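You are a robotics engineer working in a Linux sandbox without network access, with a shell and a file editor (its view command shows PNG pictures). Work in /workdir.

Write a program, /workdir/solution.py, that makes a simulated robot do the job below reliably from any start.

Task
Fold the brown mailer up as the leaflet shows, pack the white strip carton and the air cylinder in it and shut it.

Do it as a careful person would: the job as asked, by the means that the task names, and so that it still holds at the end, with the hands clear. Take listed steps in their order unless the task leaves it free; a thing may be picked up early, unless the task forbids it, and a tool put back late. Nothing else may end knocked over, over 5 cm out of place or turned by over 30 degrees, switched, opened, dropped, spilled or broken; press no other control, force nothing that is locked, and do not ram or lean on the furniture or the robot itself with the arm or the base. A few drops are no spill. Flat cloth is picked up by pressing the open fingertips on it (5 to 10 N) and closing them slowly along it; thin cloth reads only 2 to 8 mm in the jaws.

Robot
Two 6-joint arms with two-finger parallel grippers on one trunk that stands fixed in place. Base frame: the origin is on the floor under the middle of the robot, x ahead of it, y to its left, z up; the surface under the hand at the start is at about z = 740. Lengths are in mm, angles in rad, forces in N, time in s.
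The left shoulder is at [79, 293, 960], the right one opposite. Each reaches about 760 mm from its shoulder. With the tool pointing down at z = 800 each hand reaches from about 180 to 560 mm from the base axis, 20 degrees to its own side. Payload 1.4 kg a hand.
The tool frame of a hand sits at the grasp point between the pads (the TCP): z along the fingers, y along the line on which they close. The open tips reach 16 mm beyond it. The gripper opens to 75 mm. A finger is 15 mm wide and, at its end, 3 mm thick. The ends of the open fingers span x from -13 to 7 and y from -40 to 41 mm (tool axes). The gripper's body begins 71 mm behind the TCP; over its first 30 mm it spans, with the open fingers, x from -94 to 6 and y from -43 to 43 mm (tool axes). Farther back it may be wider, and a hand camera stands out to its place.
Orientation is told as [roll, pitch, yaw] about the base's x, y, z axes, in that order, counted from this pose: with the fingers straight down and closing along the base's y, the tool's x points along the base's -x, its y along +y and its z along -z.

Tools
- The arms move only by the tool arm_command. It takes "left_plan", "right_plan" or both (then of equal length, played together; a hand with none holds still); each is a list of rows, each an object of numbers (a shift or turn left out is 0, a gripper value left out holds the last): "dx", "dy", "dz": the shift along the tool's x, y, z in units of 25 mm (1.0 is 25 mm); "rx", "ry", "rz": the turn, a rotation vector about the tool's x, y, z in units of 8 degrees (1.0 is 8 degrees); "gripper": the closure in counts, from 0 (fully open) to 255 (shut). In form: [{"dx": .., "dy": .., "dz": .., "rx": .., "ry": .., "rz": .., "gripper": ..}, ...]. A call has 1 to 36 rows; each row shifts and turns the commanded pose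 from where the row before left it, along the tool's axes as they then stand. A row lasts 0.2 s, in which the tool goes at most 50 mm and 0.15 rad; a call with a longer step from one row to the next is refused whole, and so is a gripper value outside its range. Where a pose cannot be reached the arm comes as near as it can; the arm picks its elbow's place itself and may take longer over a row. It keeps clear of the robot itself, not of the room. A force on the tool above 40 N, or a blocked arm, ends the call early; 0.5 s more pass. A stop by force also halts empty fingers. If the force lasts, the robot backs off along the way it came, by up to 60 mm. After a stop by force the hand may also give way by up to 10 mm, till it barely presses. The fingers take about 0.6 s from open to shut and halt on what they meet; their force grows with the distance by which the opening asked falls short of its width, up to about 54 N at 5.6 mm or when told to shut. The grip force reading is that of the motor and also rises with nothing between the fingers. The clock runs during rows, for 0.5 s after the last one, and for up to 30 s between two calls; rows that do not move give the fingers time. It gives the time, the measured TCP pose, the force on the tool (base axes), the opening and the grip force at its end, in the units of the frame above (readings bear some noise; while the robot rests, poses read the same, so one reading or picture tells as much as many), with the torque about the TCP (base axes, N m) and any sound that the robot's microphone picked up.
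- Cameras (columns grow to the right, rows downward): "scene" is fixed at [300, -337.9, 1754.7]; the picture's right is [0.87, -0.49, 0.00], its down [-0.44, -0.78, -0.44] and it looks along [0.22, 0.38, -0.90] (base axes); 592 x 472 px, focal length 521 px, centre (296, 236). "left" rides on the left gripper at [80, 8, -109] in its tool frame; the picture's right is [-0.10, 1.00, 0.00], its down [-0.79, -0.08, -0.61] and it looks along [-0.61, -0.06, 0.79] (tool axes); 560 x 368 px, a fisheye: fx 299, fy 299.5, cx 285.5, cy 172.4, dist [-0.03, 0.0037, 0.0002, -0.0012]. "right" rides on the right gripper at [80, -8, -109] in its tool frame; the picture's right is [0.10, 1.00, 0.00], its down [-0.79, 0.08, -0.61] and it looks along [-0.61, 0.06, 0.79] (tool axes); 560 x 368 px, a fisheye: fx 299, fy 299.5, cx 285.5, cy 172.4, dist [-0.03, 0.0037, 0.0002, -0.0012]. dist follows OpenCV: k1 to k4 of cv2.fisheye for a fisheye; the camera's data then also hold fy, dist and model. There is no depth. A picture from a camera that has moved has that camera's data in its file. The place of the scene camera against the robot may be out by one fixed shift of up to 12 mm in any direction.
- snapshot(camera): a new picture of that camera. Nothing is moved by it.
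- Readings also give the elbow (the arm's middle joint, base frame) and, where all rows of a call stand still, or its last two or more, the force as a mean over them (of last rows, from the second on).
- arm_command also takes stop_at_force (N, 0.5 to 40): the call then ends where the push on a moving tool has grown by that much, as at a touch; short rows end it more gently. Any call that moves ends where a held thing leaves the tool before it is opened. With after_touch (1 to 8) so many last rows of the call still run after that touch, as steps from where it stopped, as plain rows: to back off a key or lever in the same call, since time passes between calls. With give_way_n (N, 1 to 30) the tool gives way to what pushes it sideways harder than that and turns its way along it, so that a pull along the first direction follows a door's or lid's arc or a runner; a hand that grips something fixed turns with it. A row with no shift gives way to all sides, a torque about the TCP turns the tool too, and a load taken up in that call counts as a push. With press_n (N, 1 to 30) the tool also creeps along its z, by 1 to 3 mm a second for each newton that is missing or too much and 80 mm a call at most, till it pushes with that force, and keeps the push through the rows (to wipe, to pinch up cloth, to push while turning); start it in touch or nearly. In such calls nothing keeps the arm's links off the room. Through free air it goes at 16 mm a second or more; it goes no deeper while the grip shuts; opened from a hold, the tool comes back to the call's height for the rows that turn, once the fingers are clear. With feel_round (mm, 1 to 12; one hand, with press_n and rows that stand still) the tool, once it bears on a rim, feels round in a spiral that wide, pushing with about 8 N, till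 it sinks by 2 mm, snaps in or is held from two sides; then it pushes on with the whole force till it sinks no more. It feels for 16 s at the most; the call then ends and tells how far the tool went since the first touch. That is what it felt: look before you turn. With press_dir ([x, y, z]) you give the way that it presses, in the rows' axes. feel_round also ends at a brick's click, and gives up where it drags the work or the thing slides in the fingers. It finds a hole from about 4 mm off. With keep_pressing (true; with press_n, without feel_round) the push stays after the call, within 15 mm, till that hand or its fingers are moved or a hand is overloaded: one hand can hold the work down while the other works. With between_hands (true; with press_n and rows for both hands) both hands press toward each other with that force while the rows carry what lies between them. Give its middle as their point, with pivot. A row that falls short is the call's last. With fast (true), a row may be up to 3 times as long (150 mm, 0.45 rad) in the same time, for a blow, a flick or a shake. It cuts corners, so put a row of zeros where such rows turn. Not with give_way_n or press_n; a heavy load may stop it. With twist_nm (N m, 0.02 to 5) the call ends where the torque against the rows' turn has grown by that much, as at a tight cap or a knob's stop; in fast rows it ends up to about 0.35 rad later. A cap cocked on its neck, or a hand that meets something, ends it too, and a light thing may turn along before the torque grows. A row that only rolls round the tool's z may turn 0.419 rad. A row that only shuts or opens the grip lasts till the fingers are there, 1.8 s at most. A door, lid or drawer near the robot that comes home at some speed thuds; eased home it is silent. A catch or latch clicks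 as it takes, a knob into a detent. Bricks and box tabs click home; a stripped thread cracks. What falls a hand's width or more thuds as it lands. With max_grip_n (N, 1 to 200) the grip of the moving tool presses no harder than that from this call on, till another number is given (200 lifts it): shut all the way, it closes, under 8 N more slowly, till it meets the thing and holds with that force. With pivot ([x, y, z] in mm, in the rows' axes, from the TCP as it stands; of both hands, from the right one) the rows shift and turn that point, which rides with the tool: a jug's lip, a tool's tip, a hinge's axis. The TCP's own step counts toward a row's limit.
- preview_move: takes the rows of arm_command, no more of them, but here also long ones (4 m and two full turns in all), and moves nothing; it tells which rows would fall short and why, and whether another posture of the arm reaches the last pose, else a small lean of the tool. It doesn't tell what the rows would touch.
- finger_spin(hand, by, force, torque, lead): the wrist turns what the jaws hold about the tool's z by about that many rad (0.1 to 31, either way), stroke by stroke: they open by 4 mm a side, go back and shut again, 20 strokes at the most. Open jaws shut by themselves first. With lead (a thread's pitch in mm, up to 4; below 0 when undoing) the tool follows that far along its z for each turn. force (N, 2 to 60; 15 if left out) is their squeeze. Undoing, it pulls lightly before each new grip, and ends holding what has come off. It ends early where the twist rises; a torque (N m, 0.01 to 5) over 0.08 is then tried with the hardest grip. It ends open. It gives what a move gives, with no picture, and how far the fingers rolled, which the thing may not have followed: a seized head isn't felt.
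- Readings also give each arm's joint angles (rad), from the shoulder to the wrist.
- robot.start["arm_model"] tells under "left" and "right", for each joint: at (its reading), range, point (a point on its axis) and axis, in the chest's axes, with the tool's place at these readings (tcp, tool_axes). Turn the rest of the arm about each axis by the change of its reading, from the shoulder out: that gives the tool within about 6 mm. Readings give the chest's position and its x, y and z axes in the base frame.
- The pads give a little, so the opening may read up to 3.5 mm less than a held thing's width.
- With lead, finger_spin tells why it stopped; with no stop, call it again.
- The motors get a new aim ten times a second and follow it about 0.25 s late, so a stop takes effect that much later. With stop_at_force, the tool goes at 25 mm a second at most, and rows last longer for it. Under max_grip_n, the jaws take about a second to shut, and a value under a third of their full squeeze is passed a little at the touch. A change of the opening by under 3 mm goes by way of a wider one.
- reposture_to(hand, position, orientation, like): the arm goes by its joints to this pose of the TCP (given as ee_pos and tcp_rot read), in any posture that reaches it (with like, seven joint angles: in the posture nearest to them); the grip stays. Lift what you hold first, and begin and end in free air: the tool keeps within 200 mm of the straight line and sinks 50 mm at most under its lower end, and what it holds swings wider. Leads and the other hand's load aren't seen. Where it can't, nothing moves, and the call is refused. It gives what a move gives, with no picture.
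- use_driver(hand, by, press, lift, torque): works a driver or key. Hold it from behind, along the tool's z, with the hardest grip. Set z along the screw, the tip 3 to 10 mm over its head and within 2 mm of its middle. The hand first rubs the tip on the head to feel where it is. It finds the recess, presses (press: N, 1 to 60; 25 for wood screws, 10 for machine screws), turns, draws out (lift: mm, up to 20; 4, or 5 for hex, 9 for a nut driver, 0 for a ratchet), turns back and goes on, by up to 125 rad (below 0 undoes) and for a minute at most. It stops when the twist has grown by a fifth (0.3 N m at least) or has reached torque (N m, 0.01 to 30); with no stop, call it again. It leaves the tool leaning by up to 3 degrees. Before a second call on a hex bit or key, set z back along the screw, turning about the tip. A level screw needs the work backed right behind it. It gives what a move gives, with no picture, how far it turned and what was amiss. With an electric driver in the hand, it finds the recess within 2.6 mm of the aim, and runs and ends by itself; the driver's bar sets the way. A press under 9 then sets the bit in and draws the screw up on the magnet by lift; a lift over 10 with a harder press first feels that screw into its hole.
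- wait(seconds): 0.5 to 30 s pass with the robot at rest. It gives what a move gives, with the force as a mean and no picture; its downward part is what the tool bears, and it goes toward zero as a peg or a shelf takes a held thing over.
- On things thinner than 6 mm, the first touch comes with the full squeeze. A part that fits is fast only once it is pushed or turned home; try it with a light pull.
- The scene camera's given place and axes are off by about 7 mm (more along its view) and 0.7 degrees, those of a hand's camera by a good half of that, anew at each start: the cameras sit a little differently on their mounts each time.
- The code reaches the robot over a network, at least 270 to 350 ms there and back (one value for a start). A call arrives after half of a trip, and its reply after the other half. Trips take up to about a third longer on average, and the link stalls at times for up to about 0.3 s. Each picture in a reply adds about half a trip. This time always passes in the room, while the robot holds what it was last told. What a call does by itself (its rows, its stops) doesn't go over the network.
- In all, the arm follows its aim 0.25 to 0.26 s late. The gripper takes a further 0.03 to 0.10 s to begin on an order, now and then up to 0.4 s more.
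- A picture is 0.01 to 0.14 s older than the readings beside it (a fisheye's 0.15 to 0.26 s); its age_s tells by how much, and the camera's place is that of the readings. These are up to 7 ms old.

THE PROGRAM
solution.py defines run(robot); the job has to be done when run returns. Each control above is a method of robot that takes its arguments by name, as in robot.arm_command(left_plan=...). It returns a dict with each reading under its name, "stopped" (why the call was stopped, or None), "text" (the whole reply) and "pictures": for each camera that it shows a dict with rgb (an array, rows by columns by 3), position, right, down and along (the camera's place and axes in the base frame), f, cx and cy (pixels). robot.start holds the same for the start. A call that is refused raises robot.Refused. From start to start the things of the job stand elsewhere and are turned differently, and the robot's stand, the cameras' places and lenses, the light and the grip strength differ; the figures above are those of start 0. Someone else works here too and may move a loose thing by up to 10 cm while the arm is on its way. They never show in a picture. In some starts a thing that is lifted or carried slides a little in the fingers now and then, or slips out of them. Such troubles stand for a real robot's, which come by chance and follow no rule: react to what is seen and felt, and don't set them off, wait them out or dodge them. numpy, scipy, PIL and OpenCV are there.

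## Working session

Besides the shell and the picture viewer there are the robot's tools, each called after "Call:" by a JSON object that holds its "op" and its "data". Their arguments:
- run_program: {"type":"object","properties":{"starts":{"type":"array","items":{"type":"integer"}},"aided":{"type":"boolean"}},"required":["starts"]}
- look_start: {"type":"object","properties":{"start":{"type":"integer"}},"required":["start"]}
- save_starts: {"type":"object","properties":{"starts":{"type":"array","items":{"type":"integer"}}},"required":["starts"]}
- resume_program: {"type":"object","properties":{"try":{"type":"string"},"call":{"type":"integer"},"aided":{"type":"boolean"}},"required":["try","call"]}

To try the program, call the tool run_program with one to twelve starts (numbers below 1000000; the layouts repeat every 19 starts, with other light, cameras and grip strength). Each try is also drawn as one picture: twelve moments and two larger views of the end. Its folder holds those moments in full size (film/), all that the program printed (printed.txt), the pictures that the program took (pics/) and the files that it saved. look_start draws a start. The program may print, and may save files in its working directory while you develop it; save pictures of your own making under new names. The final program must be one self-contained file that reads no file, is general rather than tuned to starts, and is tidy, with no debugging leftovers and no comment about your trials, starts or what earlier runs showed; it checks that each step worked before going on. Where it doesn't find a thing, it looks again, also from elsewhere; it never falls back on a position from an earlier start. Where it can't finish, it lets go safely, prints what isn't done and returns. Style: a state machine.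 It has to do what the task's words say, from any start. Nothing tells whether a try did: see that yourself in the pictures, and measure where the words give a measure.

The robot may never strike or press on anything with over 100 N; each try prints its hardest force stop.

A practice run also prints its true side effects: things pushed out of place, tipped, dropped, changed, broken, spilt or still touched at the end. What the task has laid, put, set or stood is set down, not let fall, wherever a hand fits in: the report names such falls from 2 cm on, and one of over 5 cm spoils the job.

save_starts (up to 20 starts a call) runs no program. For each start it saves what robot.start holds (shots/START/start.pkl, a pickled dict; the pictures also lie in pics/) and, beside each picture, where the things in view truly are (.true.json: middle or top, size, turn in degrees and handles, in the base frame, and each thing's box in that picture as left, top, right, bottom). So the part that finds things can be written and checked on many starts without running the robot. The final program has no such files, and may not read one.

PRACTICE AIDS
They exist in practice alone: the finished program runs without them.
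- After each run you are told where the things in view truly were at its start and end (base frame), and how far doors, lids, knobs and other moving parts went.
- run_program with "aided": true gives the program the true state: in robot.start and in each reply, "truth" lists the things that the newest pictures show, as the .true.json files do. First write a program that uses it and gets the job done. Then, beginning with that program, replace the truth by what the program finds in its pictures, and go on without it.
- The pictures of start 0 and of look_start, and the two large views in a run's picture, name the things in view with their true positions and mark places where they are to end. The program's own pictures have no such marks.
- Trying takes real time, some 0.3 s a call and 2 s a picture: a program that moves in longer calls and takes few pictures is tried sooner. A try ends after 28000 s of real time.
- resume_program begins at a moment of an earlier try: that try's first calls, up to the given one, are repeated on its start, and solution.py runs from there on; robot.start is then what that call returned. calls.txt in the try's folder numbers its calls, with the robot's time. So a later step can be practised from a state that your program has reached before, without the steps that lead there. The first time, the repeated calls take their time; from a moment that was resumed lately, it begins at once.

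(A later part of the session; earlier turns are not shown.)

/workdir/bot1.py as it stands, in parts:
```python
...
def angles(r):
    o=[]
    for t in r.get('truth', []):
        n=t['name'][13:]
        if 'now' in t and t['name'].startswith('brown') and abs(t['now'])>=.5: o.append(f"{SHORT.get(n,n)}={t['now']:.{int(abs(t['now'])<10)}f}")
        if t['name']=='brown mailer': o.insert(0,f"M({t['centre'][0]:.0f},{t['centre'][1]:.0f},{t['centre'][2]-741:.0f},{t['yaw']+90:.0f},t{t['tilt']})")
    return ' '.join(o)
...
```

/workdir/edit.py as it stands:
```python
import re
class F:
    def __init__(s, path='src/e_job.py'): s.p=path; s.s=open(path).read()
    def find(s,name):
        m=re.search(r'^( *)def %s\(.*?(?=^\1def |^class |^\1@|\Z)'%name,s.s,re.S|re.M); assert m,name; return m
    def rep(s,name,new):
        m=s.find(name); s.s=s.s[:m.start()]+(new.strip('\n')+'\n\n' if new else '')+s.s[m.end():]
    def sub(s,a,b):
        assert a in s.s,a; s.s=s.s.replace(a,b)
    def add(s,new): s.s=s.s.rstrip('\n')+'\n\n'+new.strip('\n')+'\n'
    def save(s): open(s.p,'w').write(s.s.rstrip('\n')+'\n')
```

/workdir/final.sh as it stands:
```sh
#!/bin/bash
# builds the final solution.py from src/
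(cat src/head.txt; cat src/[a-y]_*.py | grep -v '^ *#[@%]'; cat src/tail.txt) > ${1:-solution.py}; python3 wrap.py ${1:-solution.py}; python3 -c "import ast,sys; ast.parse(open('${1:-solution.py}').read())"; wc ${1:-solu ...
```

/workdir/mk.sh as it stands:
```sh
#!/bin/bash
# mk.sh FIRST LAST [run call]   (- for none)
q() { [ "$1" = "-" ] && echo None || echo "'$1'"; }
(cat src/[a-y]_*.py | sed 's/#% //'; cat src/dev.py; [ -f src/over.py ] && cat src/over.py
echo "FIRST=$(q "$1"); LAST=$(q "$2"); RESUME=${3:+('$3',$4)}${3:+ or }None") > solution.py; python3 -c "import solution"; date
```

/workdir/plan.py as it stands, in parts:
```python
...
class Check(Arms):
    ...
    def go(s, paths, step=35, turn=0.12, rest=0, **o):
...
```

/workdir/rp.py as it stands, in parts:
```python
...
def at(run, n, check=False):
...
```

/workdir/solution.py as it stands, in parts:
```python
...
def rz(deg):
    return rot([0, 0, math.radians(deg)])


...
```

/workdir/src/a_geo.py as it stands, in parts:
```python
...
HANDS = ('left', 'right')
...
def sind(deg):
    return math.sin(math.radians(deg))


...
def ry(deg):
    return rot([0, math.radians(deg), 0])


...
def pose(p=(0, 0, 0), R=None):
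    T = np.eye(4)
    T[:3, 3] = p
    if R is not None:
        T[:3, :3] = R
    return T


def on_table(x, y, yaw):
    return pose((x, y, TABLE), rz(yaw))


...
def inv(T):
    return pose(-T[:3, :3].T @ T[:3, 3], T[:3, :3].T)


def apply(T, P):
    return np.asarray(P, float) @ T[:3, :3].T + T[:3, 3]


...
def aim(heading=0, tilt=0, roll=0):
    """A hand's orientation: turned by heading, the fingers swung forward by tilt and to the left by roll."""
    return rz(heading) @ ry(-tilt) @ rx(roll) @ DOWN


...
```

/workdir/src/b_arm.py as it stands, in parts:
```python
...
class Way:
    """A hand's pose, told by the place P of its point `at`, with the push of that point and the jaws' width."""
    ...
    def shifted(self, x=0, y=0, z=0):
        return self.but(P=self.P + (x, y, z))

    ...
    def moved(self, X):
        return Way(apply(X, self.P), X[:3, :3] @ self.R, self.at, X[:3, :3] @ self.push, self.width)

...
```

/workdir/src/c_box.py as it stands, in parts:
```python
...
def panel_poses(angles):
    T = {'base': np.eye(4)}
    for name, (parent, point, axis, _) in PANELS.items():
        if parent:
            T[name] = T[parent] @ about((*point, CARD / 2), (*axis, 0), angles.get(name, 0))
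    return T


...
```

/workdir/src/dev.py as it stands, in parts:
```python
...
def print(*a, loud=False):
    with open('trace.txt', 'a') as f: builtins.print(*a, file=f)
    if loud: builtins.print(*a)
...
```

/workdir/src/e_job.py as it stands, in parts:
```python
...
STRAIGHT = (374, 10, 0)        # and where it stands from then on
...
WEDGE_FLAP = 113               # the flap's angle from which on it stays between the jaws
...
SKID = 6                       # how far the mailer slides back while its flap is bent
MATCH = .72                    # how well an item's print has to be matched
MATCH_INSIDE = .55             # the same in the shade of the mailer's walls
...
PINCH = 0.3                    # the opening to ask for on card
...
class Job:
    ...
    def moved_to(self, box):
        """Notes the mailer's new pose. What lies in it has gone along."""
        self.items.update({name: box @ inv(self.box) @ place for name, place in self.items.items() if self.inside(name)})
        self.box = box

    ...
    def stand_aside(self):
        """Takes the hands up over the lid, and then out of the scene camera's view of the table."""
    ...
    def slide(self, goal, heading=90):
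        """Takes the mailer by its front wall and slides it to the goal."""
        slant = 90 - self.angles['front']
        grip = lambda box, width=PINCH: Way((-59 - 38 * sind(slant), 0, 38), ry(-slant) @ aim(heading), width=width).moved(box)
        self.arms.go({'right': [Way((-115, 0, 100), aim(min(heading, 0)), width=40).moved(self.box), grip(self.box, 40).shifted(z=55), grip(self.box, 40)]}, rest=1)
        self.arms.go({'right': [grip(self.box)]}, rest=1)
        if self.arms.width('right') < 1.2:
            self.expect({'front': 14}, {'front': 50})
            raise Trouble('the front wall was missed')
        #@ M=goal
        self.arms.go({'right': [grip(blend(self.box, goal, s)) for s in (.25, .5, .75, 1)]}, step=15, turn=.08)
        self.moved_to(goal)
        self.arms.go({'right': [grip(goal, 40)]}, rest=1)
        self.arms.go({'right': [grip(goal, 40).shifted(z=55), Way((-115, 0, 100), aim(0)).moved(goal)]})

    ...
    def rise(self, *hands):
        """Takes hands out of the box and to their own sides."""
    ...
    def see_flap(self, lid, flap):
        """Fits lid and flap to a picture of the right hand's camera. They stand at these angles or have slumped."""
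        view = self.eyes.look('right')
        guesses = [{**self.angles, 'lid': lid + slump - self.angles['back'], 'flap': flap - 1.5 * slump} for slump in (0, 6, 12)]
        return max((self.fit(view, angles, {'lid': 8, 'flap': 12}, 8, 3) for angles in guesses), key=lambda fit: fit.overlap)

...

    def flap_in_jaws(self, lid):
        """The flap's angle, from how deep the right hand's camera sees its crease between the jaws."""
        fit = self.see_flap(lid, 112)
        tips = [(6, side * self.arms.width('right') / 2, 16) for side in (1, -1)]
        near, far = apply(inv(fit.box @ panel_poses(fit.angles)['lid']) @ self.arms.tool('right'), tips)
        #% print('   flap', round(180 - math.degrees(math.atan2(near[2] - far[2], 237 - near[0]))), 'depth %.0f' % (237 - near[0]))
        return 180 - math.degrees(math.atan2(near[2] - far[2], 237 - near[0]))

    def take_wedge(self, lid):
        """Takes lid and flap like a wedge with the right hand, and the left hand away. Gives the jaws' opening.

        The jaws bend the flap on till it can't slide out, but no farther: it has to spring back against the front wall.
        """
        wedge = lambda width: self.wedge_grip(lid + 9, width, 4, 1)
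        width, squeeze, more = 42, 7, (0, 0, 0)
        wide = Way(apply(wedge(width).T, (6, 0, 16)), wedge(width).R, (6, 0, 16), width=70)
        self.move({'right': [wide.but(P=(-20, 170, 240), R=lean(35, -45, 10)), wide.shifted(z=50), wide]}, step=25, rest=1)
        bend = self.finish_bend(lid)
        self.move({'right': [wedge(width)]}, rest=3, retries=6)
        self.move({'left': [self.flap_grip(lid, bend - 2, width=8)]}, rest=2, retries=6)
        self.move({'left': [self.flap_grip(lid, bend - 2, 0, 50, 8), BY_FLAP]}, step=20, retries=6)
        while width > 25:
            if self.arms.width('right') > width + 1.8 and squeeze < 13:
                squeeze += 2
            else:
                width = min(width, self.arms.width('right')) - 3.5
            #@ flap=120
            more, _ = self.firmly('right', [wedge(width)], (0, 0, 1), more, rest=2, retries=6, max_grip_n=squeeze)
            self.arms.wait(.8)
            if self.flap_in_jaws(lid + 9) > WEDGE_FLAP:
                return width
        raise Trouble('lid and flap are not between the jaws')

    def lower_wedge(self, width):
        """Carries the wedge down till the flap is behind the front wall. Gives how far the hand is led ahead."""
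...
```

```bash
cd /workdir; cat > ed_y.py <<'EOF'
from edit import F
f=F('src/e_job.py')
f.sub('''    def flap_in_jaws(self, lid):
        """The flap's angle, from how deep the right hand's camera sees its crease between the jaws."""
        fit = self.see_flap(lid, 112)
''','''    def flap_in_jaws(self, fit):
        """The flap's angle, from how deep a fit puts its crease between the right hand's jaws."""
''')
f.sub('''        The jaws bend the flap on till it can't slide out, but no farther: it has to spring back against the front wall.
''','''        The jaws bend the flap on till it can't slide out, but no farther: it has to spring back against the front wall.
        Where the mailer has skidded far, the lid slumps. The hand follows as it closes, which raises the crease again.
''')
f.sub('''        width, squeeze, more = 42, 7, (0, 0, 0)
''','''        width, squeeze, more, stood, followed = 42, 7, (0, 0, 0), self.box, 0
''')
f.sub('''            if self.flap_in_jaws(lid + 9) > WEDGE_FLAP:
''','''            fit = self.see_flap(lid + 9, 112)
            followed = np.clip((inv(stood) @ fit.box)[0, 3] - SKID - 2, 0, followed + 5)
            self.moved_to(stood @ pose((followed, 0, 0)))
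            if self.flap_in_jaws(fit) > WEDGE_FLAP:
''')
f.sub('''        """Takes the mailer by its front wall and slides it to the goal."""
        slant = 90 - self.angles['front']
        grip = lambda box, width=PINCH: Way((-59 - 38 * sind(slant), 0, 38), ry(-slant) @ aim(heading), width=width).moved(box)
        self.arms.go({'right': [Way((-115, 0, 100), aim(min(heading, 0)), width=40).moved(self.box), grip(self.box, 40).shifted(z=55), grip(self.box, 40)]}, rest=1)
''','''        """Takes the mailer by its front wall and slides it to the goal.

        Under a bent tuck flap the hand leans away, and its jaws hold the wall loosely.
        """
        slant, away = 90 - self.angles['front'], AWAY * (self.angles.get('flap', 0) > 25)
        grip = lambda box, width=PINCH + away / 2: Way((-59 - 38 * sind(slant) + away / 5, 0, 38), ry(-slant - away) @ aim(heading), width=width).moved(box)
        before = lambda box, heading: Way((-115, 0, 100), ry(-away) @ aim(heading), width=40).moved(box)
        self.arms.go({'right': [before(self.box, min(heading, 0)), grip(self.box, 40).shifted(z=55 - away), grip(self.box, 40)]}, rest=1)
''')
f.sub('''[grip(goal, 40).shifted(z=55), Way((-115, 0, 100), aim(0)).moved(goal)]''','''[grip(goal, 40).shifted(z=55 - away), before(goal, 0)]''')
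f.save()
EOF
python3 ed_y.py; ./mk.sh - -; cat > q11.py <<'EOF'
from rp import *
import sys
for away in (0,12,18,24):
  for x,y,lid in ((415,-15,24),(450,30,18)):
    SOL.AWAY=away
    j=at('071_start234',541,check=True); j.arms.robot.compare=lambda *a:None
    j.box=on_table(x,y,-4); j.angles.update(lid=lid,flap=55,back=86); j.arms.ang=dict(j.angles)
    if hasattr(j.arms,'M'): j.arms.M=j.box
    print('away',away,x,y,lid,apply(panel_poses(j.angles)['flap'],(293,0,0)).round())
    try: j.stand_aside(); j.slide(on_table(*STRAIGHT)); j.rise(*HANDS)
    except Trouble as t: print('  TROUBLE',t)
EOF
timeout 200 python3 q11.py; grep -n "class Check" -A45 plan.py | cut -c1-200
```

```text
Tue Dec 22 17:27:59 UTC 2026
away 0 415 -15 24 [-30.   0. 188.]
101:class Check(Arms):
102-    def setup(s, job):
103-        s.job = job
104-        for h in HANDS: s.model[h].error = np.zeros(24); s.sync(h)
105-        s.ang = {}; s.next = None; s.w = {h: 75. for h in HANDS}; s.frames = []; s.boxM = None; s.nextM = None; s.quiet = False; s.obs = OBS; s.miss = {}
106-    def hint(s, M=None, later=None, **a):
107-        if later is not None: s.later = later
108-        if later is not None and M is None: return
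109-        s.next = {**(s.next or s.ang), **{k.replace('_', ' '): v for k, v in a.items()}}; s.nextM = M
110-    def tool(s, h): return s.way[h].T if h in s.way else Arms.tool(s, h)
111-    def anchor(s): pass
112-    def sync(s, h):
113-        if h in s.way: s.way[h] = s.way[h].by_tip()
114-        else: Arms.sync(s, h)
115-    def width(s, h): return getattr(s, 'fake_width', {}).get(h) or max(s.w[h], 3)
116-    def missed(s, h, miss):
117-        if miss[0] > 1.5 or miss[1] > .02: s.miss[h] = max(s.miss.get(h, (0, 0)), (round(miss[0]), round(math.degrees(miss[1]))))
118-    def go(s, paths, step=35, turn=0.12, rest=0, **o):
119-        f = sys._getframe(1)
120-        while f.f_code.co_name in ('move', 'travel', 'firmly', 'press'): f = f.f_back
121-        tag = '%s:%d' % (f.f_code.co_name[:9], f.f_lineno - f.f_code.co_firstlineno)
122-        if o.get('max_grip_n') == 5: paths = {h: [w.but(width=41) for w in p] for h, p in paths.items()}
123-        s.miss = {}; P = s.rows(paths, step, turn)
124-        n = max(len(p) for p in P.values()); a0 = s.ang; a1 = s.next or a0; s.next = None
125-        M0 = s.job.box; M1 = s.nextM if s.nextM is not None else M0; s.nextM = None
126-        worst = {}; qs = {h: [s.q[h]] for h in P}
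127-        for k in range(n):
128-            for h, p in P.items():
129-                s.way[h], s.q[h], s.asked[h] = p[k]; qs[h].append(s.q[h])
130-                if s.way[h].width is not None: s.w[h] = s.way[h].width
131-            f = (k + 1) / n; ang = {x: a0.get(x, 0) + f * (a1[x] - a0.get(x, 0)) for x in a1}; M = blend(M0, M1, f)
132-            if s.quiet or (k % 2 and k < n - 1): continue
133-            report({h: parts(h, s.q[h], s.w[h]) for h in HANDS}, boxparts(M, ang), worst, s.obs)
134-            C = {h: parts(h, s.model[h].chain.ik(s.asked[h], TIP, s.q[h], -9, 9)[0], s.w[h]) for h in HANDS}
135-            worst['cam-cam'] = min(worst.get('cam-cam', (999,)), *[(round(apply(s.asked[h], HAND_CORNERS)[:, 0].min()), h) for h in HANDS])
136-            worst['cmd'] = min(worst.get('cmd', (99,)), nearest(C['left'], C['right']))
137-        s.ang = a1; s.robot.r['time_s'] += (n + rest) * .2 + .9
138-        s.frames.append((tag, dict(s.q), dict(s.w), M1, a1))
139-        if s.quiet: return
140-        out = worst_text(worst) + ['MISS %s %s' % x for x in s.miss.items()]
141-        for h in P:
142-            c = s.model[h].chain; Q = np.array(qs[h]); m = np.minimum(Q - c.lo, c.hi - Q).min(0)
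143-            if m.min() < .2: out.append('%s-q%d=%.2f' % (h[0], m.argmin() + 1, m.min()))
144-            if np.abs(np.diff(Q, axis=0)).max() > .3: out.append('%s-jump=%.2f' % (h[0], np.abs(np.diff(Q, axis=0)).max()))
145-        if out or VERBOSE: print('%2d %5.1f %-12s' % (len(s.frames) - 1, s.robot.r['time_s'], tag), *out)
146-    def show(s, sel, views=((-500, 0, 500),), cols=4, size=(450, 340), f=620):Traceback (most recent call last):
  File "/workdir/q11.py", line 10, in <module>
    try: j.stand_aside(); j.slide(on_table(*STRAIGHT)); j.rise(*HANDS)
                          ~~~~~~~^^^^^^^^^^^^^^^^^^^^^
  File "src", line 1592, in slide
NameError: name 'AWAY' is not defined
```

```bash
cd /workdir; sed -i "s/SOL.AWAY=away/Job.slide.__globals__['AWAY']=away/" q11.py; timeout 200 python3 q11.py
```

```text
away 0 415 -15 24 [-30.   0. 188.]
 0 1348.3 slide:8      r-box=-11(body/flap) cam-cam=119(right)
 1 1349.6 slide:9      cam-cam=163(left)
 2 1351.3 slide:14     cam-cam=163(left)
 3 1352.6 slide:16     cam-cam=163(left)
 4 1356.7 slide:17     r-box=-11(body/flap) cam-cam=163(left)
 5 1359.6 rise:7       r-box=-11(finger+/flap) cam-cam=163(right)
away 0 450 30 18 [-16.   0. 197.]
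 0 1348.5 slide:8      r-box=-11(body/flap) cam-cam=121(right)
 1 1349.8 slide:9      cam-cam=163(left)
 2 1352.3 slide:14     cam-cam=163(left)
 3 1353.6 slide:16     cam-cam=163(left)
 4 1357.7 slide:17     r-box=-11(body/flap) cam-cam=163(left)
 5 1360.6 rise:7       r-box=-8(finger+/flap) cam-cam=163(right)
away 12 415 -15 24 [-30.   0. 188.]
 0 1348.3 slide:8      r-box=-6(finger-/flap) cam-cam=118(right)
 1 1349.6 slide:9      cam-cam=163(left)
 2 1351.3 slide:14     cam-cam=163(left)
 3 1352.6 slide:16     cam-cam=163(left)
 4 1356.7 slide:17     r-box=-6(finger-/flap) cam-cam=138(right)
 5 1359.6 rise:7       r-box=-2(finger+/flap) cam-cam=138(right)
away 12 450 30 18 [-16.   0. 197.]
 0 1348.5 slide:8      r-box=-2(body/flap) cam-cam=120(right)
 1 1349.8 slide:9      cam-cam=163(left)
 2 1352.3 slide:14     cam-cam=163(left)
 3 1353.6 slide:16     cam-cam=163(left)
 4 1357.7 slide:17     r-box=-2(body/flap) cam-cam=138(right)
 5 1360.6 rise:7       r-box=2(finger+/flap) cam-cam=138(right)
away 18 415 -15 24 [-30.   0. 188.]
 0 1348.3 slide:8      r-box=-4(finger-/flap) cam-cam=117(right)
 1 1349.6 slide:9      cam-cam=163(left)
 2 1351.3 slide:14     cam-cam=163(left)
 3 1352.6 slide:16     cam-cam=163(left)
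 4 1356.7 slide:17     r-box=-3(finger-/flap) cam-cam=127(right)
 5 1359.6 rise:7       r-box=4(finger+/flap) cam-cam=127(right)
away 18 450 30 18 [-16.   0. 197.]
 0 1348.5 slide:8      r-box=4(body/flap) cam-cam=119(right)
 1 1349.8 slide:9      cam-cam=163(left)
 2 1352.3 slide:14     cam-cam=163(left)
 3 1353.6 slide:16     cam-cam=163(left)
 4 1357.7 slide:17     r-box=4(body/flap) cam-cam=127(right)
 5 1360.6 rise:7       cam-cam=127(right)
away 24 415 -15 24 [-30.   0. 188.]
 0 1348.1 slide:8      r-box=4(finger-/flap) cam-cam=117(right)
 1 1349.4 slide:9      cam-cam=163(left)
 2 1351.1 slide:14     cam-cam=163(left)
 3 1352.4 slide:16     cam-cam=163(left)
 4 1356.3 slide:17     r-bar=25(cam/bar) r-box=4(finger-/flap) cam-cam=117(right)
 5 1359.2 rise:7       cam-cam=117(right)
away 24 450 30 18 [-16.   0. 197.]
 0 1348.3 slide:8      cam-cam=119(right)
 1 1349.6 slide:9      cam-cam=163(left)
 2 1352.1 slide:14     cam-cam=163(left)
 3 1353.4 slide:16     cam-cam=163(left)
 4 1357.3 slide:17     r-bar=25(cam/bar) cam-cam=117(right)
 5 1360.2 rise:7       cam-cam=117(right)
```

```bash
cd /workdir; diff old/src_072/e_job.py src/e_job.py | cut -c1-190; grep -n "AWAY" src/*.py | cut -c1-120
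```

```text
709,712c709,716
<         """Takes the mailer by its front wall and slides it to the goal."""
<         slant = 90 - self.angles['front']
<         grip = lambda box, width=PINCH: Way((-59 - 38 * sind(slant), 0, 38), ry(-slant) @ aim(heading), width=width).moved(box)
<         self.arms.go({'right': [Way((-115, 0, 100), aim(min(heading, 0)), width=40).moved(self.box), grip(self.box, 40).shifted(z=55), grip(self.box, 40)]}, rest=1)
---
>         """Takes the mailer by its front wall and slides it to the goal.
> 
>         Under a bent tuck flap the hand leans away, and its jaws hold the wall loosely.
>         """
>         slant, away = 90 - self.angles['front'], AWAY * (self.angles.get('flap', 0) > 25)
>         grip = lambda box, width=PINCH + away / 2: Way((-59 - 38 * sind(slant) + away / 5, 0, 38), ry(-slant - away) @ aim(heading), width=width).moved(box)
>         before = lambda box, heading: Way((-115, 0, 100), ry(-away) @ aim(heading), width=40).moved(box)
>         self.arms.go({'right': [before(self.box, min(heading, 0)), grip(self.box, 40).shifted(z=55 - away), grip(self.box, 40)]}, rest=1)
721c725
<         self.arms.go({'right': [grip(goal, 40).shifted(z=55), Way((-115, 0, 100), aim(0)).moved(goal)]})
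---
>         self.arms.go({'right': [grip(goal, 40).shifted(z=55 - away), before(goal, 0)]})
1078,1080c1082,1083
<     def flap_in_jaws(self, lid):
<         """The flap's angle, from how deep the right hand's camera sees its crease between the jaws."""
<         fit = self.see_flap(lid, 112)
---
>     def flap_in_jaws(self, fit):
>         """The flap's angle, from how deep a fit puts its crease between the right hand's jaws."""
1089a1093
>         Where the mailer has skidded far, the lid slumps. The hand follows as it closes, which raises the crease again.
1092c1096
<         width, squeeze, more = 42, 7, (0, 0, 0)
---
>         width, squeeze, more, stood, followed = 42, 7, (0, 0, 0), self.box, 0
1107c1111,1114
<             if self.flap_in_jaws(lid + 9) > WEDGE_FLAP:
---
>             fit = self.see_flap(lid + 9, 112)
>             followed = np.clip((inv(stood) @ fit.box)[0, 3] - SKID - 2, 0, followed + 5)
>             self.moved_to(stood @ pose((followed, 0, 0)))
>             if self.flap_in_jaws(fit) > WEDGE_FLAP:
src/e_job.py:713:        slant, away = 90 - self.angles['front'], AWAY * (self.angles.get('flap', 0) > 25)
```

```bash
cd /workdir; python3 - <<'EOF'
from edit import F
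f=F('src/e_job.py')
f.sub("""MATCH = .72 ""","""AWAY = 22                      # how far a hand at the front wall leans to clear the bent flap
MATCH = .72 """)
f.save()
EOF
./mk.sh - -; cat > q12.py <<'EOF'
from rp import *
import os
if os.path.exists('trace.txt'): os.remove('trace.txt')
G=Job.slide.__globals__
for x0,y0 in ((378,17),(406,28),(406,-28)):
    j=at('071_start234',547,check=True); j.arms.robot.compare=lambda *a:None
    j.box=on_table(x0,y0,-3); stood=j.box.copy(); j.arms.quiet=True
    j.items['carton']=j.box@pose((32,0,0),rz(90))
    j.see_flap=lambda lid,flap: G['Fit'](1,.9,stood@pose((18,0,0)),{**j.angles,'lid':29,'flap':102})
    n=[0]; old=j.flap_in_jaws
    def fj(fit):
        n[0]+=1; print('  look',n[0],'angle %.0f'%old(fit),'box',j.box[:2,3].round(1)); return 120 if n[0]==3 else 100
    j.flap_in_jaws=fj; j.arms.wait=lambda s:None
    w=j.take_wedge(102); print(w, j.lower_wedge(w))
# the plain slide is as it was
j=at('071_start234',541,check=True); j.box=on_table(415,-15,-4); j.arms.quiet=True
j.stand_aside(); j.slide(on_table(*STRAIGHT)); print(j.arms.way['right'].P.round(), j.arms.way['right'].width)
j.angles.update(lid=22,flap=55); j.box=on_table(420,-15,-4); j.arms.ang=dict(j.angles); j.arms.quiet=False; j.slide(on_table(*STRAIGHT))
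EOF
timeout 200 python3 q12.py; ./final.sh; grep -n -E "#%|#@|truth|compare|pickle|open\(" solution.py; python3 -c "import solution"; diff old/final_072.py solution.py
```

```text
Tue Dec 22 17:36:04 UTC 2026
  look 1 angle 98 box [383.   16.7]
  look 2 angle 105 box [388.   16.5]
  look 3 angle 114 box [388.   16.5]
31.5 0.0
  look 1 angle 98 box [411.   27.7]
  look 2 angle 105 box [416.   27.5]
  look 3 angle 114 box [416.   27.5]
31.5 0.0
  look 1 angle 98 box [411.  -28.3]
  look 2 angle 105 box [416.  -28.5]
  look 3 angle 114 box [416.  -28.5]
31.5 9.517327490992779e-18
[259.  10. 840.] 40
 5 1361.6 slide:8      r-box=4(finger-/flap) cam-cam=163(left)
 6 1362.9 slide:9      cam-cam=163(left)
 7 1364.6 slide:14     cam-cam=163(left)
 8 1365.9 slide:16     cam-cam=163(left)
 9 1369.8 slide:17     r-box=5(finger-/flap) cam-cam=120(right)
  2101  13583 109031 solution.py
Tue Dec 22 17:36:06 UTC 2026
940a941
> AWAY = 22                      # how far a hand at the front wall leans to clear the bent flap
1634,1639c1635,1644
<         """Takes the mailer by its front wall and slides it to the goal."""
<         slant = 90 - self.angles['front']
<         grip = lambda box, width=PINCH: Way((-59 - 38 * sind(slant), 0, 38), ry(-slant) @ aim(heading),
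<                                             width=width).moved(box)
<         self.arms.go({'right': [Way((-115, 0, 100), aim(min(heading, 0)), width=40).moved(self.box),
<                                 grip(self.box, 40).shifted(z=55), grip(self.box, 40)]}, rest=1)
---
>         """Takes the mailer by its front wall and slides it to the goal.
> 
>         Under a bent tuck flap the hand leans away, and its jaws hold the wall loosely.
>         """
>         slant, away = 90 - self.angles['front'], AWAY * (self.angles.get('flap', 0) > 25)
>         grip = lambda box, width=PINCH + away / 2: Way((-59 - 38 * sind(slant) + away / 5, 0, 38),
>                                                        ry(-slant - away) @ aim(heading), width=width).moved(box)
>         before = lambda box, heading: Way((-115, 0, 100), ry(-away) @ aim(heading), width=40).moved(box)
>         self.arms.go({'right': [before(self.box, min(heading, 0)), grip(self.box, 40).shifted(z=55 - away),
>                                 grip(self.box, 40)]}, rest=1)
1647c1652
<         self.arms.go({'right': [grip(goal, 40).shifted(z=55), Way((-115, 0, 100), aim(0)).moved(goal)]})
---
>         self.arms.go({'right': [grip(goal, 40).shifted(z=55 - away), before(goal, 0)]})
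1993,1995c1998,1999
<     def flap_in_jaws(self, lid):
<         """The flap's angle, from how deep the right hand's camera sees its crease between the jaws."""
<         fit = self.see_flap(lid, 112)
---
>     def flap_in_jaws(self, fit):
>         """The flap's angle, from how deep a fit puts its crease between the right hand's jaws."""
2003a2008
>         Where the mailer has skidded far, the lid slumps. The hand follows as it closes, which raises the crease again.
2006c2011
<         width, squeeze, more = 42, 7, (0, 0, 0)
---
>         width, squeeze, more, stood, followed = 42, 7, (0, 0, 0), self.box, 0
2021c2026,2029
<             if self.flap_in_jaws(lid + 9) > WEDGE_FLAP:
---
>             fit = self.see_flap(lid + 9, 112)
>             followed = np.clip((inv(stood) @ fit.box)[0, 3] - SKID - 2, 0, followed + 5)
>             self.moved_to(stood @ pose((followed, 0, 0)))
>             if self.flap_in_jaws(fit) > WEDGE_FLAP:
```

```bash
cd /workdir; cp solution.py old/final_073.py; rm -rf old/src_073; cp -r src old/src_073
```

```text
(no output)
```

Call:
{"op": "run_program", "data": {"starts": [252,263,264,265,266,267,268,269,270,271,272,273]}}

```text
start 252: the program ran to its end; ended at 999 s after 419 calls; force stops 0; side effects: none; picture: runs/073_start252/film.png
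truly, at the start (base frame, mm): brown mailer middle [429.0, -18.0, 742.0], turned -124.0 degrees; white strip carton middle [568.0, -300.0, 752.0], turned 80.0 degrees; brown mailer inside top [432.0, -20.0, 743.0], turned -124.0 degrees; air cylinder middle [364.0, 274.0, 749.0], turned 88.0 degrees; brown mailer front wall middle [354.0, 33.0, 742.0], turned to 0.0 degrees (shut 90.0, open 0.0); brown mailer left front ear middle [426.0, 137.0, 742.0], turned to -0.0 degrees (shut 90.0, open 0.0); red plug gauge middle [532.0, -508.0, 782.0], turned -90.0 degrees; green plug gauge middle [532.0, -578.0, 782.0], turned -90.0 degrees; brown mailer left outer wall middle [505.0, 94.0, 742.0], turned to -0.0 degrees (shut 90.0, open 0.0); brown mailer right front ear middle [284.0, -72.0, 741.0], turned to 0.0 degrees (shut 90.0, open 0.0); brown mailer left wall top middle [524.0, 122.0, 742.0], turned to -0.0 degrees (shut 90.0, open 0.0); brown mailer left inner wall middle [544.0, 151.0, 742.0], turned to -0.0 degrees (shut 90.0, open 0.0); yellow oil bottle middle [562.0, -652.0, 790.0], turned -90.0 degrees; brown mailer right outer wall middle [353.0, -129.0, 741.0], turned to 0.0 degrees (shut 90.0, open 0.0); brown mailer back wall middle [503.0, -69.0, 742.0], turned to -0.0 degrees (shut 90.0, open 0.0); brown mailer left back ear middle [573.0, 36.0, 742.0], turned to 0.0 degrees (shut 90.0, open 0.0)
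truly, at the end (base frame, mm): brown mailer middle [391.0, 7.0, 741.0], turned -90.0 degrees; leaflet middle [345.0, 561.0, 873.0], turned 180.0 degrees; brown mailer left wall top middle [392.0, 107.0, 805.0], turned to 76.5 degrees (shut 90.0, open 0.0); brown mailer left front ear middle [355.0, 107.0, 775.0], turned to 89.5 degrees (shut 90.0, open 0.0); green plug gauge middle [532.0, -578.0, 782.0], turned -90.0 degrees; red plug gauge middle [532.0, -508.0, 782.0], turned -90.0 degrees; brown mailer left outer wall middle [392.0, 110.0, 773.0], turned to 89.7 degrees (shut 90.0, open 0.0); brown mailer left inner wall middle [392.0, 103.0, 775.0], turned to 102.7 degrees (shut 90.0, open 0.0)
truly, parts that move: brown mailer front wall turns from 90 (shut) to 0 (open) degrees: 0 at the start, 0 to 136.8 on the way, 83.3 at the end; brown mailer left front ear turns from 90 (shut) to 0 (open) degrees: -0 at the start, -4.3 to 148.2 on the way, 89.5 at the end; brown mailer left outer wall turns from 90 (shut) to 0 (open) degrees: -0 at the start, -0.6 to 90.6 on the way, 89.7 at the end; brown mailer right front ear turns from 90 (shut) to 0 (open) degrees: 0 at the start, -4.3 to 144.8 on the way, 89.7 at the end; brown mailer left wall top turns from 90 (shut) to 0 (open) degrees: -0 at the start, -0 to 80.4 on the way, 76.5 at the end; brown mailer left inner wall turns from 90 (shut) to 0 (open) degrees: -0 at the start, -0 to 132.1 on the way, 102.7 at the end; brown mailer right outer wall turns from 90 (shut) to 0 (open) degrees: 0 at the start, 0 to 90.5 on the way, 89.6 at the end; brown mailer back wall turns from 90 (shut) to 0 (open) degrees: -0 at the start, -0 to 139.1 on the way, 87.6 at the end
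The mailer is packed and shut.

start 263: the program ran to its end; ended at 993 s after 418 calls; force stops 1, the hardest at 40 N; side effects: none; picture: runs/073_start263/film.png
truly, at the start (base frame, mm): brown mailer middle [349.0, -28.0, 741.0], turned -73.0 degrees; white strip carton middle [549.0, -312.0, 750.0], turned -122.0 degrees; brown mailer inside top [353.0, -26.0, 743.0], turned -73.0 degrees; air cylinder middle [518.0, 346.0, 749.0], turned -21.0 degrees; brown mailer left wall top middle [299.0, 135.0, 741.0], turned to 0.0 degrees (shut 90.0, open 0.0); brown mailer left outer wall middle [310.0, 102.0, 741.0], turned to -0.0 degrees (shut 90.0, open 0.0); brown mailer left inner wall middle [289.0, 168.0, 741.0], turned to 0.0 degrees (shut 90.0, open 0.0); brown mailer left back ear middle [397.0, 119.0, 741.0], turned to 0.0 degrees (shut 90.0, open 0.0); brown mailer left front ear middle [227.0, 67.0, 741.0], turned to -0.0 degrees (shut 90.0, open 0.0); brown mailer back wall middle [436.0, -1.0, 741.0], turned to -0.0 degrees (shut 90.0, open 0.0); brown mailer left lid wing middle [488.0, 135.0, 741.0], turned to 0.0 degrees (shut 90.0, open 0.0); brown mailer front wall middle [263.0, -54.0, 741.0], turned to 0.0 degrees (shut 90.0, open 0.0); brown mailer lid middle [521.0, 25.0, 741.0], turned to -0.0 degrees (shut 90.0, open 0.0); red plug gauge middle [482.0, -508.0, 782.0], turned -90.0 degrees; green plug gauge middle [482.0, -578.0, 782.0], turned -90.0 degrees; brown mailer right outer wall middle [388.0, -157.0, 741.0], turned to -0.0 degrees (shut 90.0, open 0.0)
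truly, at the end (base frame, mm): brown mailer middle [394.0, -4.0, 741.0], turned -93.0 degrees; leaflet middle [295.0, 561.0, 873.0], turned 180.0 degrees; green plug gauge middle [482.0, -578.0, 782.0], turned -90.0 degrees; red plug gauge middle [482.0, -508.0, 782.0], turned -90.0 degrees; brown mailer left wall top middle [399.0, 96.0, 805.0], turned to 78.0 degrees (shut 90.0, open 0.0); brown mailer left front ear middle [362.0, 98.0, 775.0], turned to 89.5 degrees (shut 90.0, open 0.0); yellow oil bottle middle [512.0, -652.0, 790.0], turned -90.0 degrees; brown mailer left outer wall middle [399.0, 100.0, 773.0], turned to 89.6 degrees (shut 90.0, open 0.0); brown mailer left inner wall middle [398.0, 93.0, 775.0], turned to 101.2 degrees (shut 90.0, open 0.0)
truly, parts that move: brown mailer left wall top turns from 90 (shut) to 0 (open) degrees: 0 at the start, -0.1 to 80.1 on the way, 78 at the end; brown mailer left outer wall turns from 90 (shut) to 0 (open) degrees: -0 at the start, -0 to 90.7 on the way, 89.6 at the end; brown mailer left inner wall turns from 90 (shut) to 0 (open) degrees: 0 at the start, 0 to 133.5 on the way, 101.2 at the end; brown mailer left back ear turns from 90 (shut) to 0 (open) degrees: 0 at the start, -10 to 152.6 on the way, 89.5 at the end; brown mailer left front ear turns from 90 (shut) to 0 (open) degrees: -0 at the start, -7 to 146.8 on the way, 89.5 at the end; brown mailer back wall turns from 90 (shut) to 0 (open) degrees: -0 at the start, -0.1 to 139.7 on the way, 87.8 at the end; brown mailer left lid wing turns from 90 (shut) to 0 (open) degrees: 0 at the start, 0 to 148.7 on the way, 89.1 at the end; brown mailer front wall turns from 90 (shut) to 0 (open) degrees: 0 at the start, 0 to 138.2 on the way, 83.4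 at the end
front_wall: a move was cut short (stopped in row 5 (left hand): the force on the tool passed its limit at 40 N (the readings are from after the stop); the commanded pose is now the measured one)
The mailer is packed and shut.

start 264: the program ran to its end; ended at 1062 s after 438 calls; force stops 1, the hardest at 40 N; side effects: none; picture: runs/073_start264/film.png
truly, at the start (base frame, mm): brown mailer middle [298.0, -78.0, 741.0], turned -55.0 degrees; white strip carton middle [450.0, -396.0, 750.0], turned 138.0 degrees; brown mailer inside top [302.0, -76.0, 743.0], turned -55.0 degrees; air cylinder middle [353.0, 300.0, 749.0], turned 133.0 degrees; brown mailer left back ear middle [300.0, 76.0, 741.0], turned to 0.0 degrees (shut 90.0, open 0.0); brown mailer left lid wing middle [381.0, 119.0, 741.0], turned to 0.0 degrees (shut 90.0, open 0.0); brown mailer left outer wall middle [222.0, 33.0, 741.0], turned to -0.0 degrees (shut 90.0, open 0.0); brown mailer left wall top middle [202.0, 62.0, 741.0], turned to 0.0 degrees (shut 90.0, open 0.0); brown mailer back wall middle [373.0, -26.0, 741.0], turned to -0.0 degrees (shut 90.0, open 0.0); brown mailer left inner wall middle [182.0, 90.0, 741.0], turned to 0.0 degrees (shut 90.0, open 0.0); brown mailer lid middle [446.0, 24.0, 741.0], turned to -0.0 degrees (shut 90.0, open 0.0); brown mailer tuck flap middle [516.0, 72.0, 741.0], turned to -0.0 degrees (shut 90.0, open 0.0); brown mailer left front ear middle [153.0, -25.0, 741.0], turned to -0.0 degrees (shut 90.0, open 0.0); red plug gauge middle [432.0, -508.0, 782.0], turned -90.0 degrees; green plug gauge middle [432.0, -578.0, 782.0], turned -90.0 degrees; brown mailer front wall middle [224.0, -129.0,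 741.0], turned to 0.0 degrees (shut 90.0, open 0.0)
truly, at the end (base frame, mm): brown mailer middle [377.0, 14.0, 741.0], turned -89.0 degrees; leaflet middle [245.0, 561.0, 873.0], turned 180.0 degrees; red plug gauge middle [432.0, -508.0, 782.0], turned -90.0 degrees; green plug gauge middle [432.0, -578.0, 782.0], turned -90.0 degrees; yellow oil bottle middle [462.0, -652.0, 790.0], turned -90.0 degrees; brown mailer left wall top middle [376.0, 114.0, 805.0], turned to 78.0 degrees (shut 90.0, open 0.0); brown mailer left front ear middle [339.0, 114.0, 775.0], turned to 89.8 degrees (shut 90.0, open 0.0); brown mailer left outer wall middle [376.0, 117.0, 773.0], turned to 89.7 degrees (shut 90.0, open 0.0); brown mailer left inner wall middle [376.0, 110.0, 775.0], turned to 101.2 degrees (shut 90.0, open 0.0)
truly, parts that move: brown mailer left back ear turns from 90 (shut) to 0 (open) degrees: 0 at the start, -9.7 to 143.9 on the way, 89.5 at the end; brown mailer left lid wing turns from 90 (shut) to 0 (open) degrees: 0 at the start, 0 to 150.1 on the way, 89.1 at the end; brown mailer left outer wall turns from 90 (shut) to 0 (open) degrees: -0 at the start, -0 to 90.5 on the way, 89.7 at the end; brown mailer left wall top turns from 90 (shut) to 0 (open) degrees: 0 at the start, -0.2 to 80 on the way, 78 at the end; brown mailer back wall turns from 90 (shut) to 0 (open) degrees: -0 at the start, -0 to 139.5 on the way, 88.2 at the end; brown mailer left inner wall turns from 90 (shut) to 0 (open) degrees: 0 at the start, -0.3 to 131 on the way, 101.2 at the end; brown mailer lid turns from 90 (shut) to 0 (open) degrees: -0 at the start, -0 to 94.1 on the way, 94.1 at the end; brown mailer tuck flap turns from 90 (shut) to 0 (open) degrees: -0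 at the start, -1.7 to 117.9 on the way, 85 at the end
clear_table: a move was cut short (stopped in row 9 (left hand): the force on the tool passed its limit at 40 N (the readings are from after the stop); the commanded pose is now the measured one)
The mailer is packed and shut.

start 265: the program ran to its end; ended at 1033 s after 425 calls; force stops 0; side effects: none; picture: runs/073_start265/film.png
truly, at the start (base frame, mm): brown mailer middle [398.0, 30.0, 742.0], turned -109.0 degrees; white strip carton middle [615.0, -351.0, 750.0], turned -3.0 degrees; brown mailer inside top [402.0, 29.0, 743.0], turned -109.0 degrees; air cylinder middle [395.0, 284.0, 751.0], turned 98.0 degrees; brown mailer left front ear middle [356.0, 179.0, 741.0], turned to -0.0 degrees (shut 90.0, open 0.0); brown mailer left outer wall middle [443.0, 157.0, 741.0], turned to -0.0 degrees (shut 90.0, open 0.0); brown mailer left wall top middle [455.0, 190.0, 741.0], turned to 0.0 degrees (shut 90.0, open 0.0); brown mailer left inner wall middle [466.0, 222.0, 741.0], turned to 0.0 degrees (shut 90.0, open 0.0); brown mailer front wall middle [313.0, 60.0, 741.0], turned to 0.0 degrees (shut 90.0, open 0.0); brown mailer left back ear middle [524.0, 119.0, 742.0], turned to 0.0 degrees (shut 90.0, open 0.0); brown mailer back wall middle [484.0, 0.0, 742.0], turned to -0.0 degrees (shut 90.0, open 0.0); brown mailer right front ear middle [272.0, -59.0, 741.0], turned to 0.0 degrees (shut 90.0, open 0.0); red plug gauge middle [532.0, -508.0, 782.0], turned -90.0 degrees; brown mailer left lid wing middle [607.0, 79.0, 741.0], turned to 0.0 degrees (shut 90.0, open 0.0); brown mailer right outer wall middle [353.0, -97.0, 742.0], turned to -0.0 degrees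 (shut 90.0, open 0.0); green plug gauge middle [532.0, -578.0, 782.0], turned -90.0 degrees
truly, at the end (base frame, mm): brown mailer middle [401.0, 13.0, 741.0], turned -89.0 degrees; leaflet middle [345.0, 561.0, 873.0], turned 180.0 degrees; brown mailer left wall top middle [399.0, 113.0, 805.0], turned to 79.7 degrees (shut 90.0, open 0.0); red plug gauge middle [532.0, -508.0, 782.0], turned -90.0 degrees; green plug gauge middle [532.0, -578.0, 782.0], turned -90.0 degrees; brown mailer left front ear middle [362.0, 112.0, 774.0], turned to 89.5 degrees (shut 90.0, open 0.0); brown mailer left outer wall middle [398.0, 116.0, 773.0], turned to 89.6 degrees (shut 90.0, open 0.0); brown mailer left inner wall middle [399.0, 109.0, 775.0], turned to 99.5 degrees (shut 90.0, open 0.0)
truly, parts that move: brown mailer left front ear turns from 90 (shut) to 0 (open) degrees: -0 at the start, -5.9 to 147.6 on the way, 89.5 at the end; brown mailer left outer wall turns from 90 (shut) to 0 (open) degrees: -0 at the start, -0.8 to 90.5 on the way, 89.6 at the end; brown mailer left wall top turns from 90 (shut) to 0 (open) degrees: 0 at the start, 0 to 81.9 on the way, 79.7 at the end; brown mailer left inner wall turns from 90 (shut) to 0 (open) degrees: 0 at the start, 0 to 127.8 on the way, 99.5 at the end; brown mailer front wall turns from 90 (shut) to 0 (open) degrees: 0 at the start, 0 to 137.7 on the way, 83.5 at the end; brown mailer left back ear turns from 90 (shut) to 0 (open) degrees: 0 at the start, -6 to 146.2 on the way, 89.5 at the end; brown mailer back wall turns from 90 (shut) to 0 (open) degrees: -0 at the start, -0 to 137.7 on the way, 87.2 at the end; brown mailer right front ear turns from 90 (shut) to 0 (open) degrees: 0 at the start, -5.9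 to 144.7 on the way, 89.5 at the end
The mailer is packed and shut.

start 266: the program ran to its end; ended at 1134 s after 476 calls; force stops 0; side effects: none; picture: runs/073_start266/film.png
truly, at the start (base frame, mm): brown mailer middle [430.0, 6.0, 741.0], turned -116.0 degrees; white strip carton middle [627.0, -292.0, 750.0], turned -51.0 degrees; brown mailer inside top [433.0, 5.0, 743.0], turned -116.0 degrees; air cylinder middle [553.0, 355.0, 749.0], turned -72.0 degrees; leaflet middle [345.0, 661.0, 873.0], turned 180.0 degrees; green plug gauge middle [532.0, -478.0, 782.0], turned -90.0 degrees; red plug gauge middle [532.0, -408.0, 782.0], turned -90.0 degrees; yellow oil bottle middle [562.0, -552.0, 790.0], turned -90.0 degrees; brown mailer right inner wall middle [339.0, -176.0, 741.0], turned to 0.0 degrees (shut 90.0, open 0.0); brown mailer right wall top middle [354.0, -146.0, 741.0], turned to 0.0 degrees (shut 90.0, open 0.0); brown mailer right outer wall middle [370.0, -114.0, 741.0], turned to -0.0 degrees (shut 90.0, open 0.0); brown mailer left front ear middle [406.0, 159.0, 741.0], turned to -0.0 degrees (shut 90.0, open 0.0); brown mailer right back ear middle [454.0, -146.0, 741.0], turned to 0.0 degrees (shut 90.0, open 0.0)
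truly, at the end (base frame, mm): brown mailer middle [396.0, 17.0, 741.0], turned -91.0 degrees; leaflet middle [345.0, 661.0, 873.0], turned 180.0 degrees; brown mailer left wall top middle [397.0, 118.0, 805.0], turned to 77.6 degrees (shut 90.0, open 0.0); brown mailer left front ear middle [360.0, 118.0, 775.0], turned to 89.5 degrees (shut 90.0, open 0.0); brown mailer left outer wall middle [397.0, 121.0, 773.0], turned to 89.7 degrees (shut 90.0, open 0.0); brown mailer left inner wall middle [397.0, 114.0, 775.0], turned to 101.6 degrees (shut 90.0, open 0.0); green plug gauge middle [532.0, -478.0, 782.0], turned -90.0 degrees; red plug gauge middle [532.0, -408.0, 782.0], turned -90.0 degrees; yellow oil bottle middle [562.0, -552.0, 790.0], turned -90.0 degrees
truly, parts that move: brown mailer right inner wall turns from 90 (shut) to 0 (open) degrees: 0 at the start, -0.1 to 134.7 on the way, 101 at the end; brown mailer right wall top turns from 90 (shut) to 0 (open) degrees: 0 at the start, 0 to 80.5 on the way, 78.3 at the end; brown mailer right outer wall turns from 90 (shut) to 0 (open) degrees: -0 at the start, -0 to 90.5 on the way, 89.6 at the end; brown mailer left front ear turns from 90 (shut) to 0 (open) degrees: -0 at the start, -7 to 150.1 on the way, 89.5 at the end; brown mailer right back ear turns from 90 (shut) to 0 (open) degrees: 0 at the start, -8.8 to 134.8 on the way, 89.5 at the end; brown mailer left outer wall turns from 90 (shut) to 0 (open) degrees: -0 at the start, -0.6 to 90.5 on the way, 89.7 at the end; brown mailer left wall top turns from 90 (shut) to 0 (open) degrees: 0 at the start, 0 to 80 on the way, 77.6 at the end; brown mailer left back ear turns from 90 (shut) to 0 (open) degrees: 0 at the start, -8.8 to 142.7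 on the way, 89.5 at the end
The mailer is packed and shut.

start 267: the program ran to its end; ended at 1000 s after 424 calls; force stops 0; side effects: none; picture: runs/073_start267/film.png
truly, at the start (base frame, mm): brown mailer middle [396.0, -80.0, 741.0], turned -123.0 degrees; white strip carton middle [562.0, -358.0, 750.0], turned 16.0 degrees; brown mailer inside top [399.0, -82.0, 743.0], turned -123.0 degrees; air cylinder middle [551.0, 249.0, 749.0], turned 42.0 degrees; leaflet middle [345.0, 561.0, 873.0], turned 180.0 degrees; green plug gauge middle [532.0, -578.0, 782.0], turned -90.0 degrees; red plug gauge middle [532.0, -508.0, 782.0], turned -90.0 degrees; yellow oil bottle middle [562.0, -652.0, 790.0], turned -90.0 degrees; brown mailer right inner wall middle [285.0, -251.0, 741.0], turned to 0.0 degrees (shut 90.0, open 0.0); brown mailer right wall top middle [304.0, -223.0, 741.0], turned to 0.0 degrees (shut 90.0, open 0.0); brown mailer right back ear middle [402.0, -234.0, 741.0], turned to 0.0 degrees (shut 90.0, open 0.0); brown mailer right lid wing middle [484.0, -275.0, 741.0], turned to 0.0 degrees (shut 90.0, open 0.0); brown mailer left front ear middle [389.0, 74.0, 741.0], turned to -0.0 degrees (shut 90.0, open 0.0); brown mailer right outer wall middle [323.0, -193.0, 741.0], turned to -0.0 degrees (shut 90.0, open 0.0)
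truly, at the end (base frame, mm): brown mailer middle [405.0, 3.0, 741.0], turned -91.0 degrees; leaflet middle [345.0, 561.0, 873.0], turned 180.0 degrees; green plug gauge middle [532.0, -578.0, 782.0], turned -90.0 degrees; red plug gauge middle [532.0, -508.0, 782.0], turned -90.0 degrees; brown mailer left wall top middle [407.0, 103.0, 805.0], turned to 77.3 degrees (shut 90.0, open 0.0); brown mailer left front ear middle [370.0, 103.0, 775.0], turned to 89.5 degrees (shut 90.0, open 0.0); brown mailer left outer wall middle [407.0, 106.0, 773.0], turned to 89.7 degrees (shut 90.0, open 0.0); brown mailer left inner wall middle [407.0, 99.0, 775.0], turned to 101.9 degrees (shut 90.0, open 0.0); yellow oil bottle middle [562.0, -652.0, 790.0], turned -90.0 degrees
truly, parts that move: brown mailer right inner wall turns from 90 (shut) to 0 (open) degrees: 0 at the start, -0.3 to 137.4 on the way, 99.5 at the end; brown mailer right wall top turns from 90 (shut) to 0 (open) degrees: 0 at the start, -0.3 to 81.5 on the way, 79.7 at the end; brown mailer right back ear turns from 90 (shut) to 0 (open) degrees: 0 at the start, -8.9 to 135.9 on the way, 89.5 at the end; brown mailer right lid wing turns from 90 (shut) to 0 (open) degrees: 0 at the start, 0 to 146.1 on the way, 89.1 at the end; brown mailer left front ear turns from 90 (shut) to 0 (open) degrees: -0 at the start, -7.8 to 148.9 on the way, 89.5 at the end; brown mailer right outer wall turns from 90 (shut) to 0 (open) degrees: -0 at the start, -0 to 90.4 on the way, 89.6 at the end; brown mailer left outer wall turns from 90 (shut) to 0 (open) degrees: -0 at the start, -0.7 to 90.6 on the way, 89.7 at the end; brown mailer left wall top turns from 90 (shut) to 0 (open) degrees: 0 at the start, 0 to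 79.9 on the way, 77.3 at the end
The mailer is packed and shut.

start 268: the program ran to its end; ended at 1145 s after 499 calls; force stops 0; side effects: none; picture: runs/073_start268/film.png
truly, at the start (base frame, mm): brown mailer middle [296.0, -91.0, 741.0], turned -73.0 degrees; white strip carton middle [532.0, -256.0, 750.0], turned -169.0 degrees; brown mailer inside top [300.0, -90.0, 743.0], turned -73.0 degrees; air cylinder middle [354.0, 269.0, 749.0], turned 126.0 degrees; brown mailer left back ear middle [343.0, 56.0, 741.0], turned to 0.0 degrees (shut 90.0, open 0.0); brown mailer left inner wall middle [234.0, 104.0, 741.0], turned to 0.0 degrees (shut 90.0, open 0.0); brown mailer left wall top middle [245.0, 71.0, 741.0], turned to 0.0 degrees (shut 90.0, open 0.0); brown mailer left outer wall middle [255.0, 38.0, 741.0], turned to -0.0 degrees (shut 90.0, open 0.0); brown mailer left lid wing middle [433.0, 73.0, 741.0], turned to 0.0 degrees (shut 90.0, open 0.0); brown mailer left front ear middle [173.0, 3.0, 741.0], turned to -0.0 degrees (shut 90.0, open 0.0); brown mailer back wall middle [382.0, -64.0, 741.0], turned to -0.0 degrees (shut 90.0, open 0.0); red plug gauge middle [432.0, -508.0, 782.0], turned -90.0 degrees; brown mailer lid middle [467.0, -37.0, 741.0], turned to -0.0 degrees (shut 90.0, open 0.0); green plug gauge middle [432.0, -578.0, 782.0], turned -90.0 degrees; brown mailer front wall middle [210.0, -118.0, 741.0], turned to 0.0 degrees (shut 90.0, open 0.0); brown mailer tuck flap middle [548.0, -11.0, 741.0], turned to -0.0 degrees (shut 90.0, open 0.0)
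truly, at the end (base frame, mm): brown mailer middle [382.0, 7.0, 741.0], turned -94.0 degrees; leaflet middle [245.0, 561.0, 873.0], turned 180.0 degrees; red plug gauge middle [432.0, -508.0, 782.0], turned -90.0 degrees; green plug gauge middle [432.0, -578.0, 782.0], turned -90.0 degrees; yellow oil bottle middle [462.0, -652.0, 790.0], turned -90.0 degrees; brown mailer left wall top middle [389.0, 107.0, 805.0], turned to 78.1 degrees (shut 90.0, open 0.0); brown mailer left front ear middle [353.0, 109.0, 775.0], turned to 89.5 degrees (shut 90.0, open 0.0); brown mailer left outer wall middle [389.0, 110.0, 773.0], turned to 89.6 degrees (shut 90.0, open 0.0); brown mailer left inner wall middle [389.0, 103.0, 775.0], turned to 101.1 degrees (shut 90.0, open 0.0)
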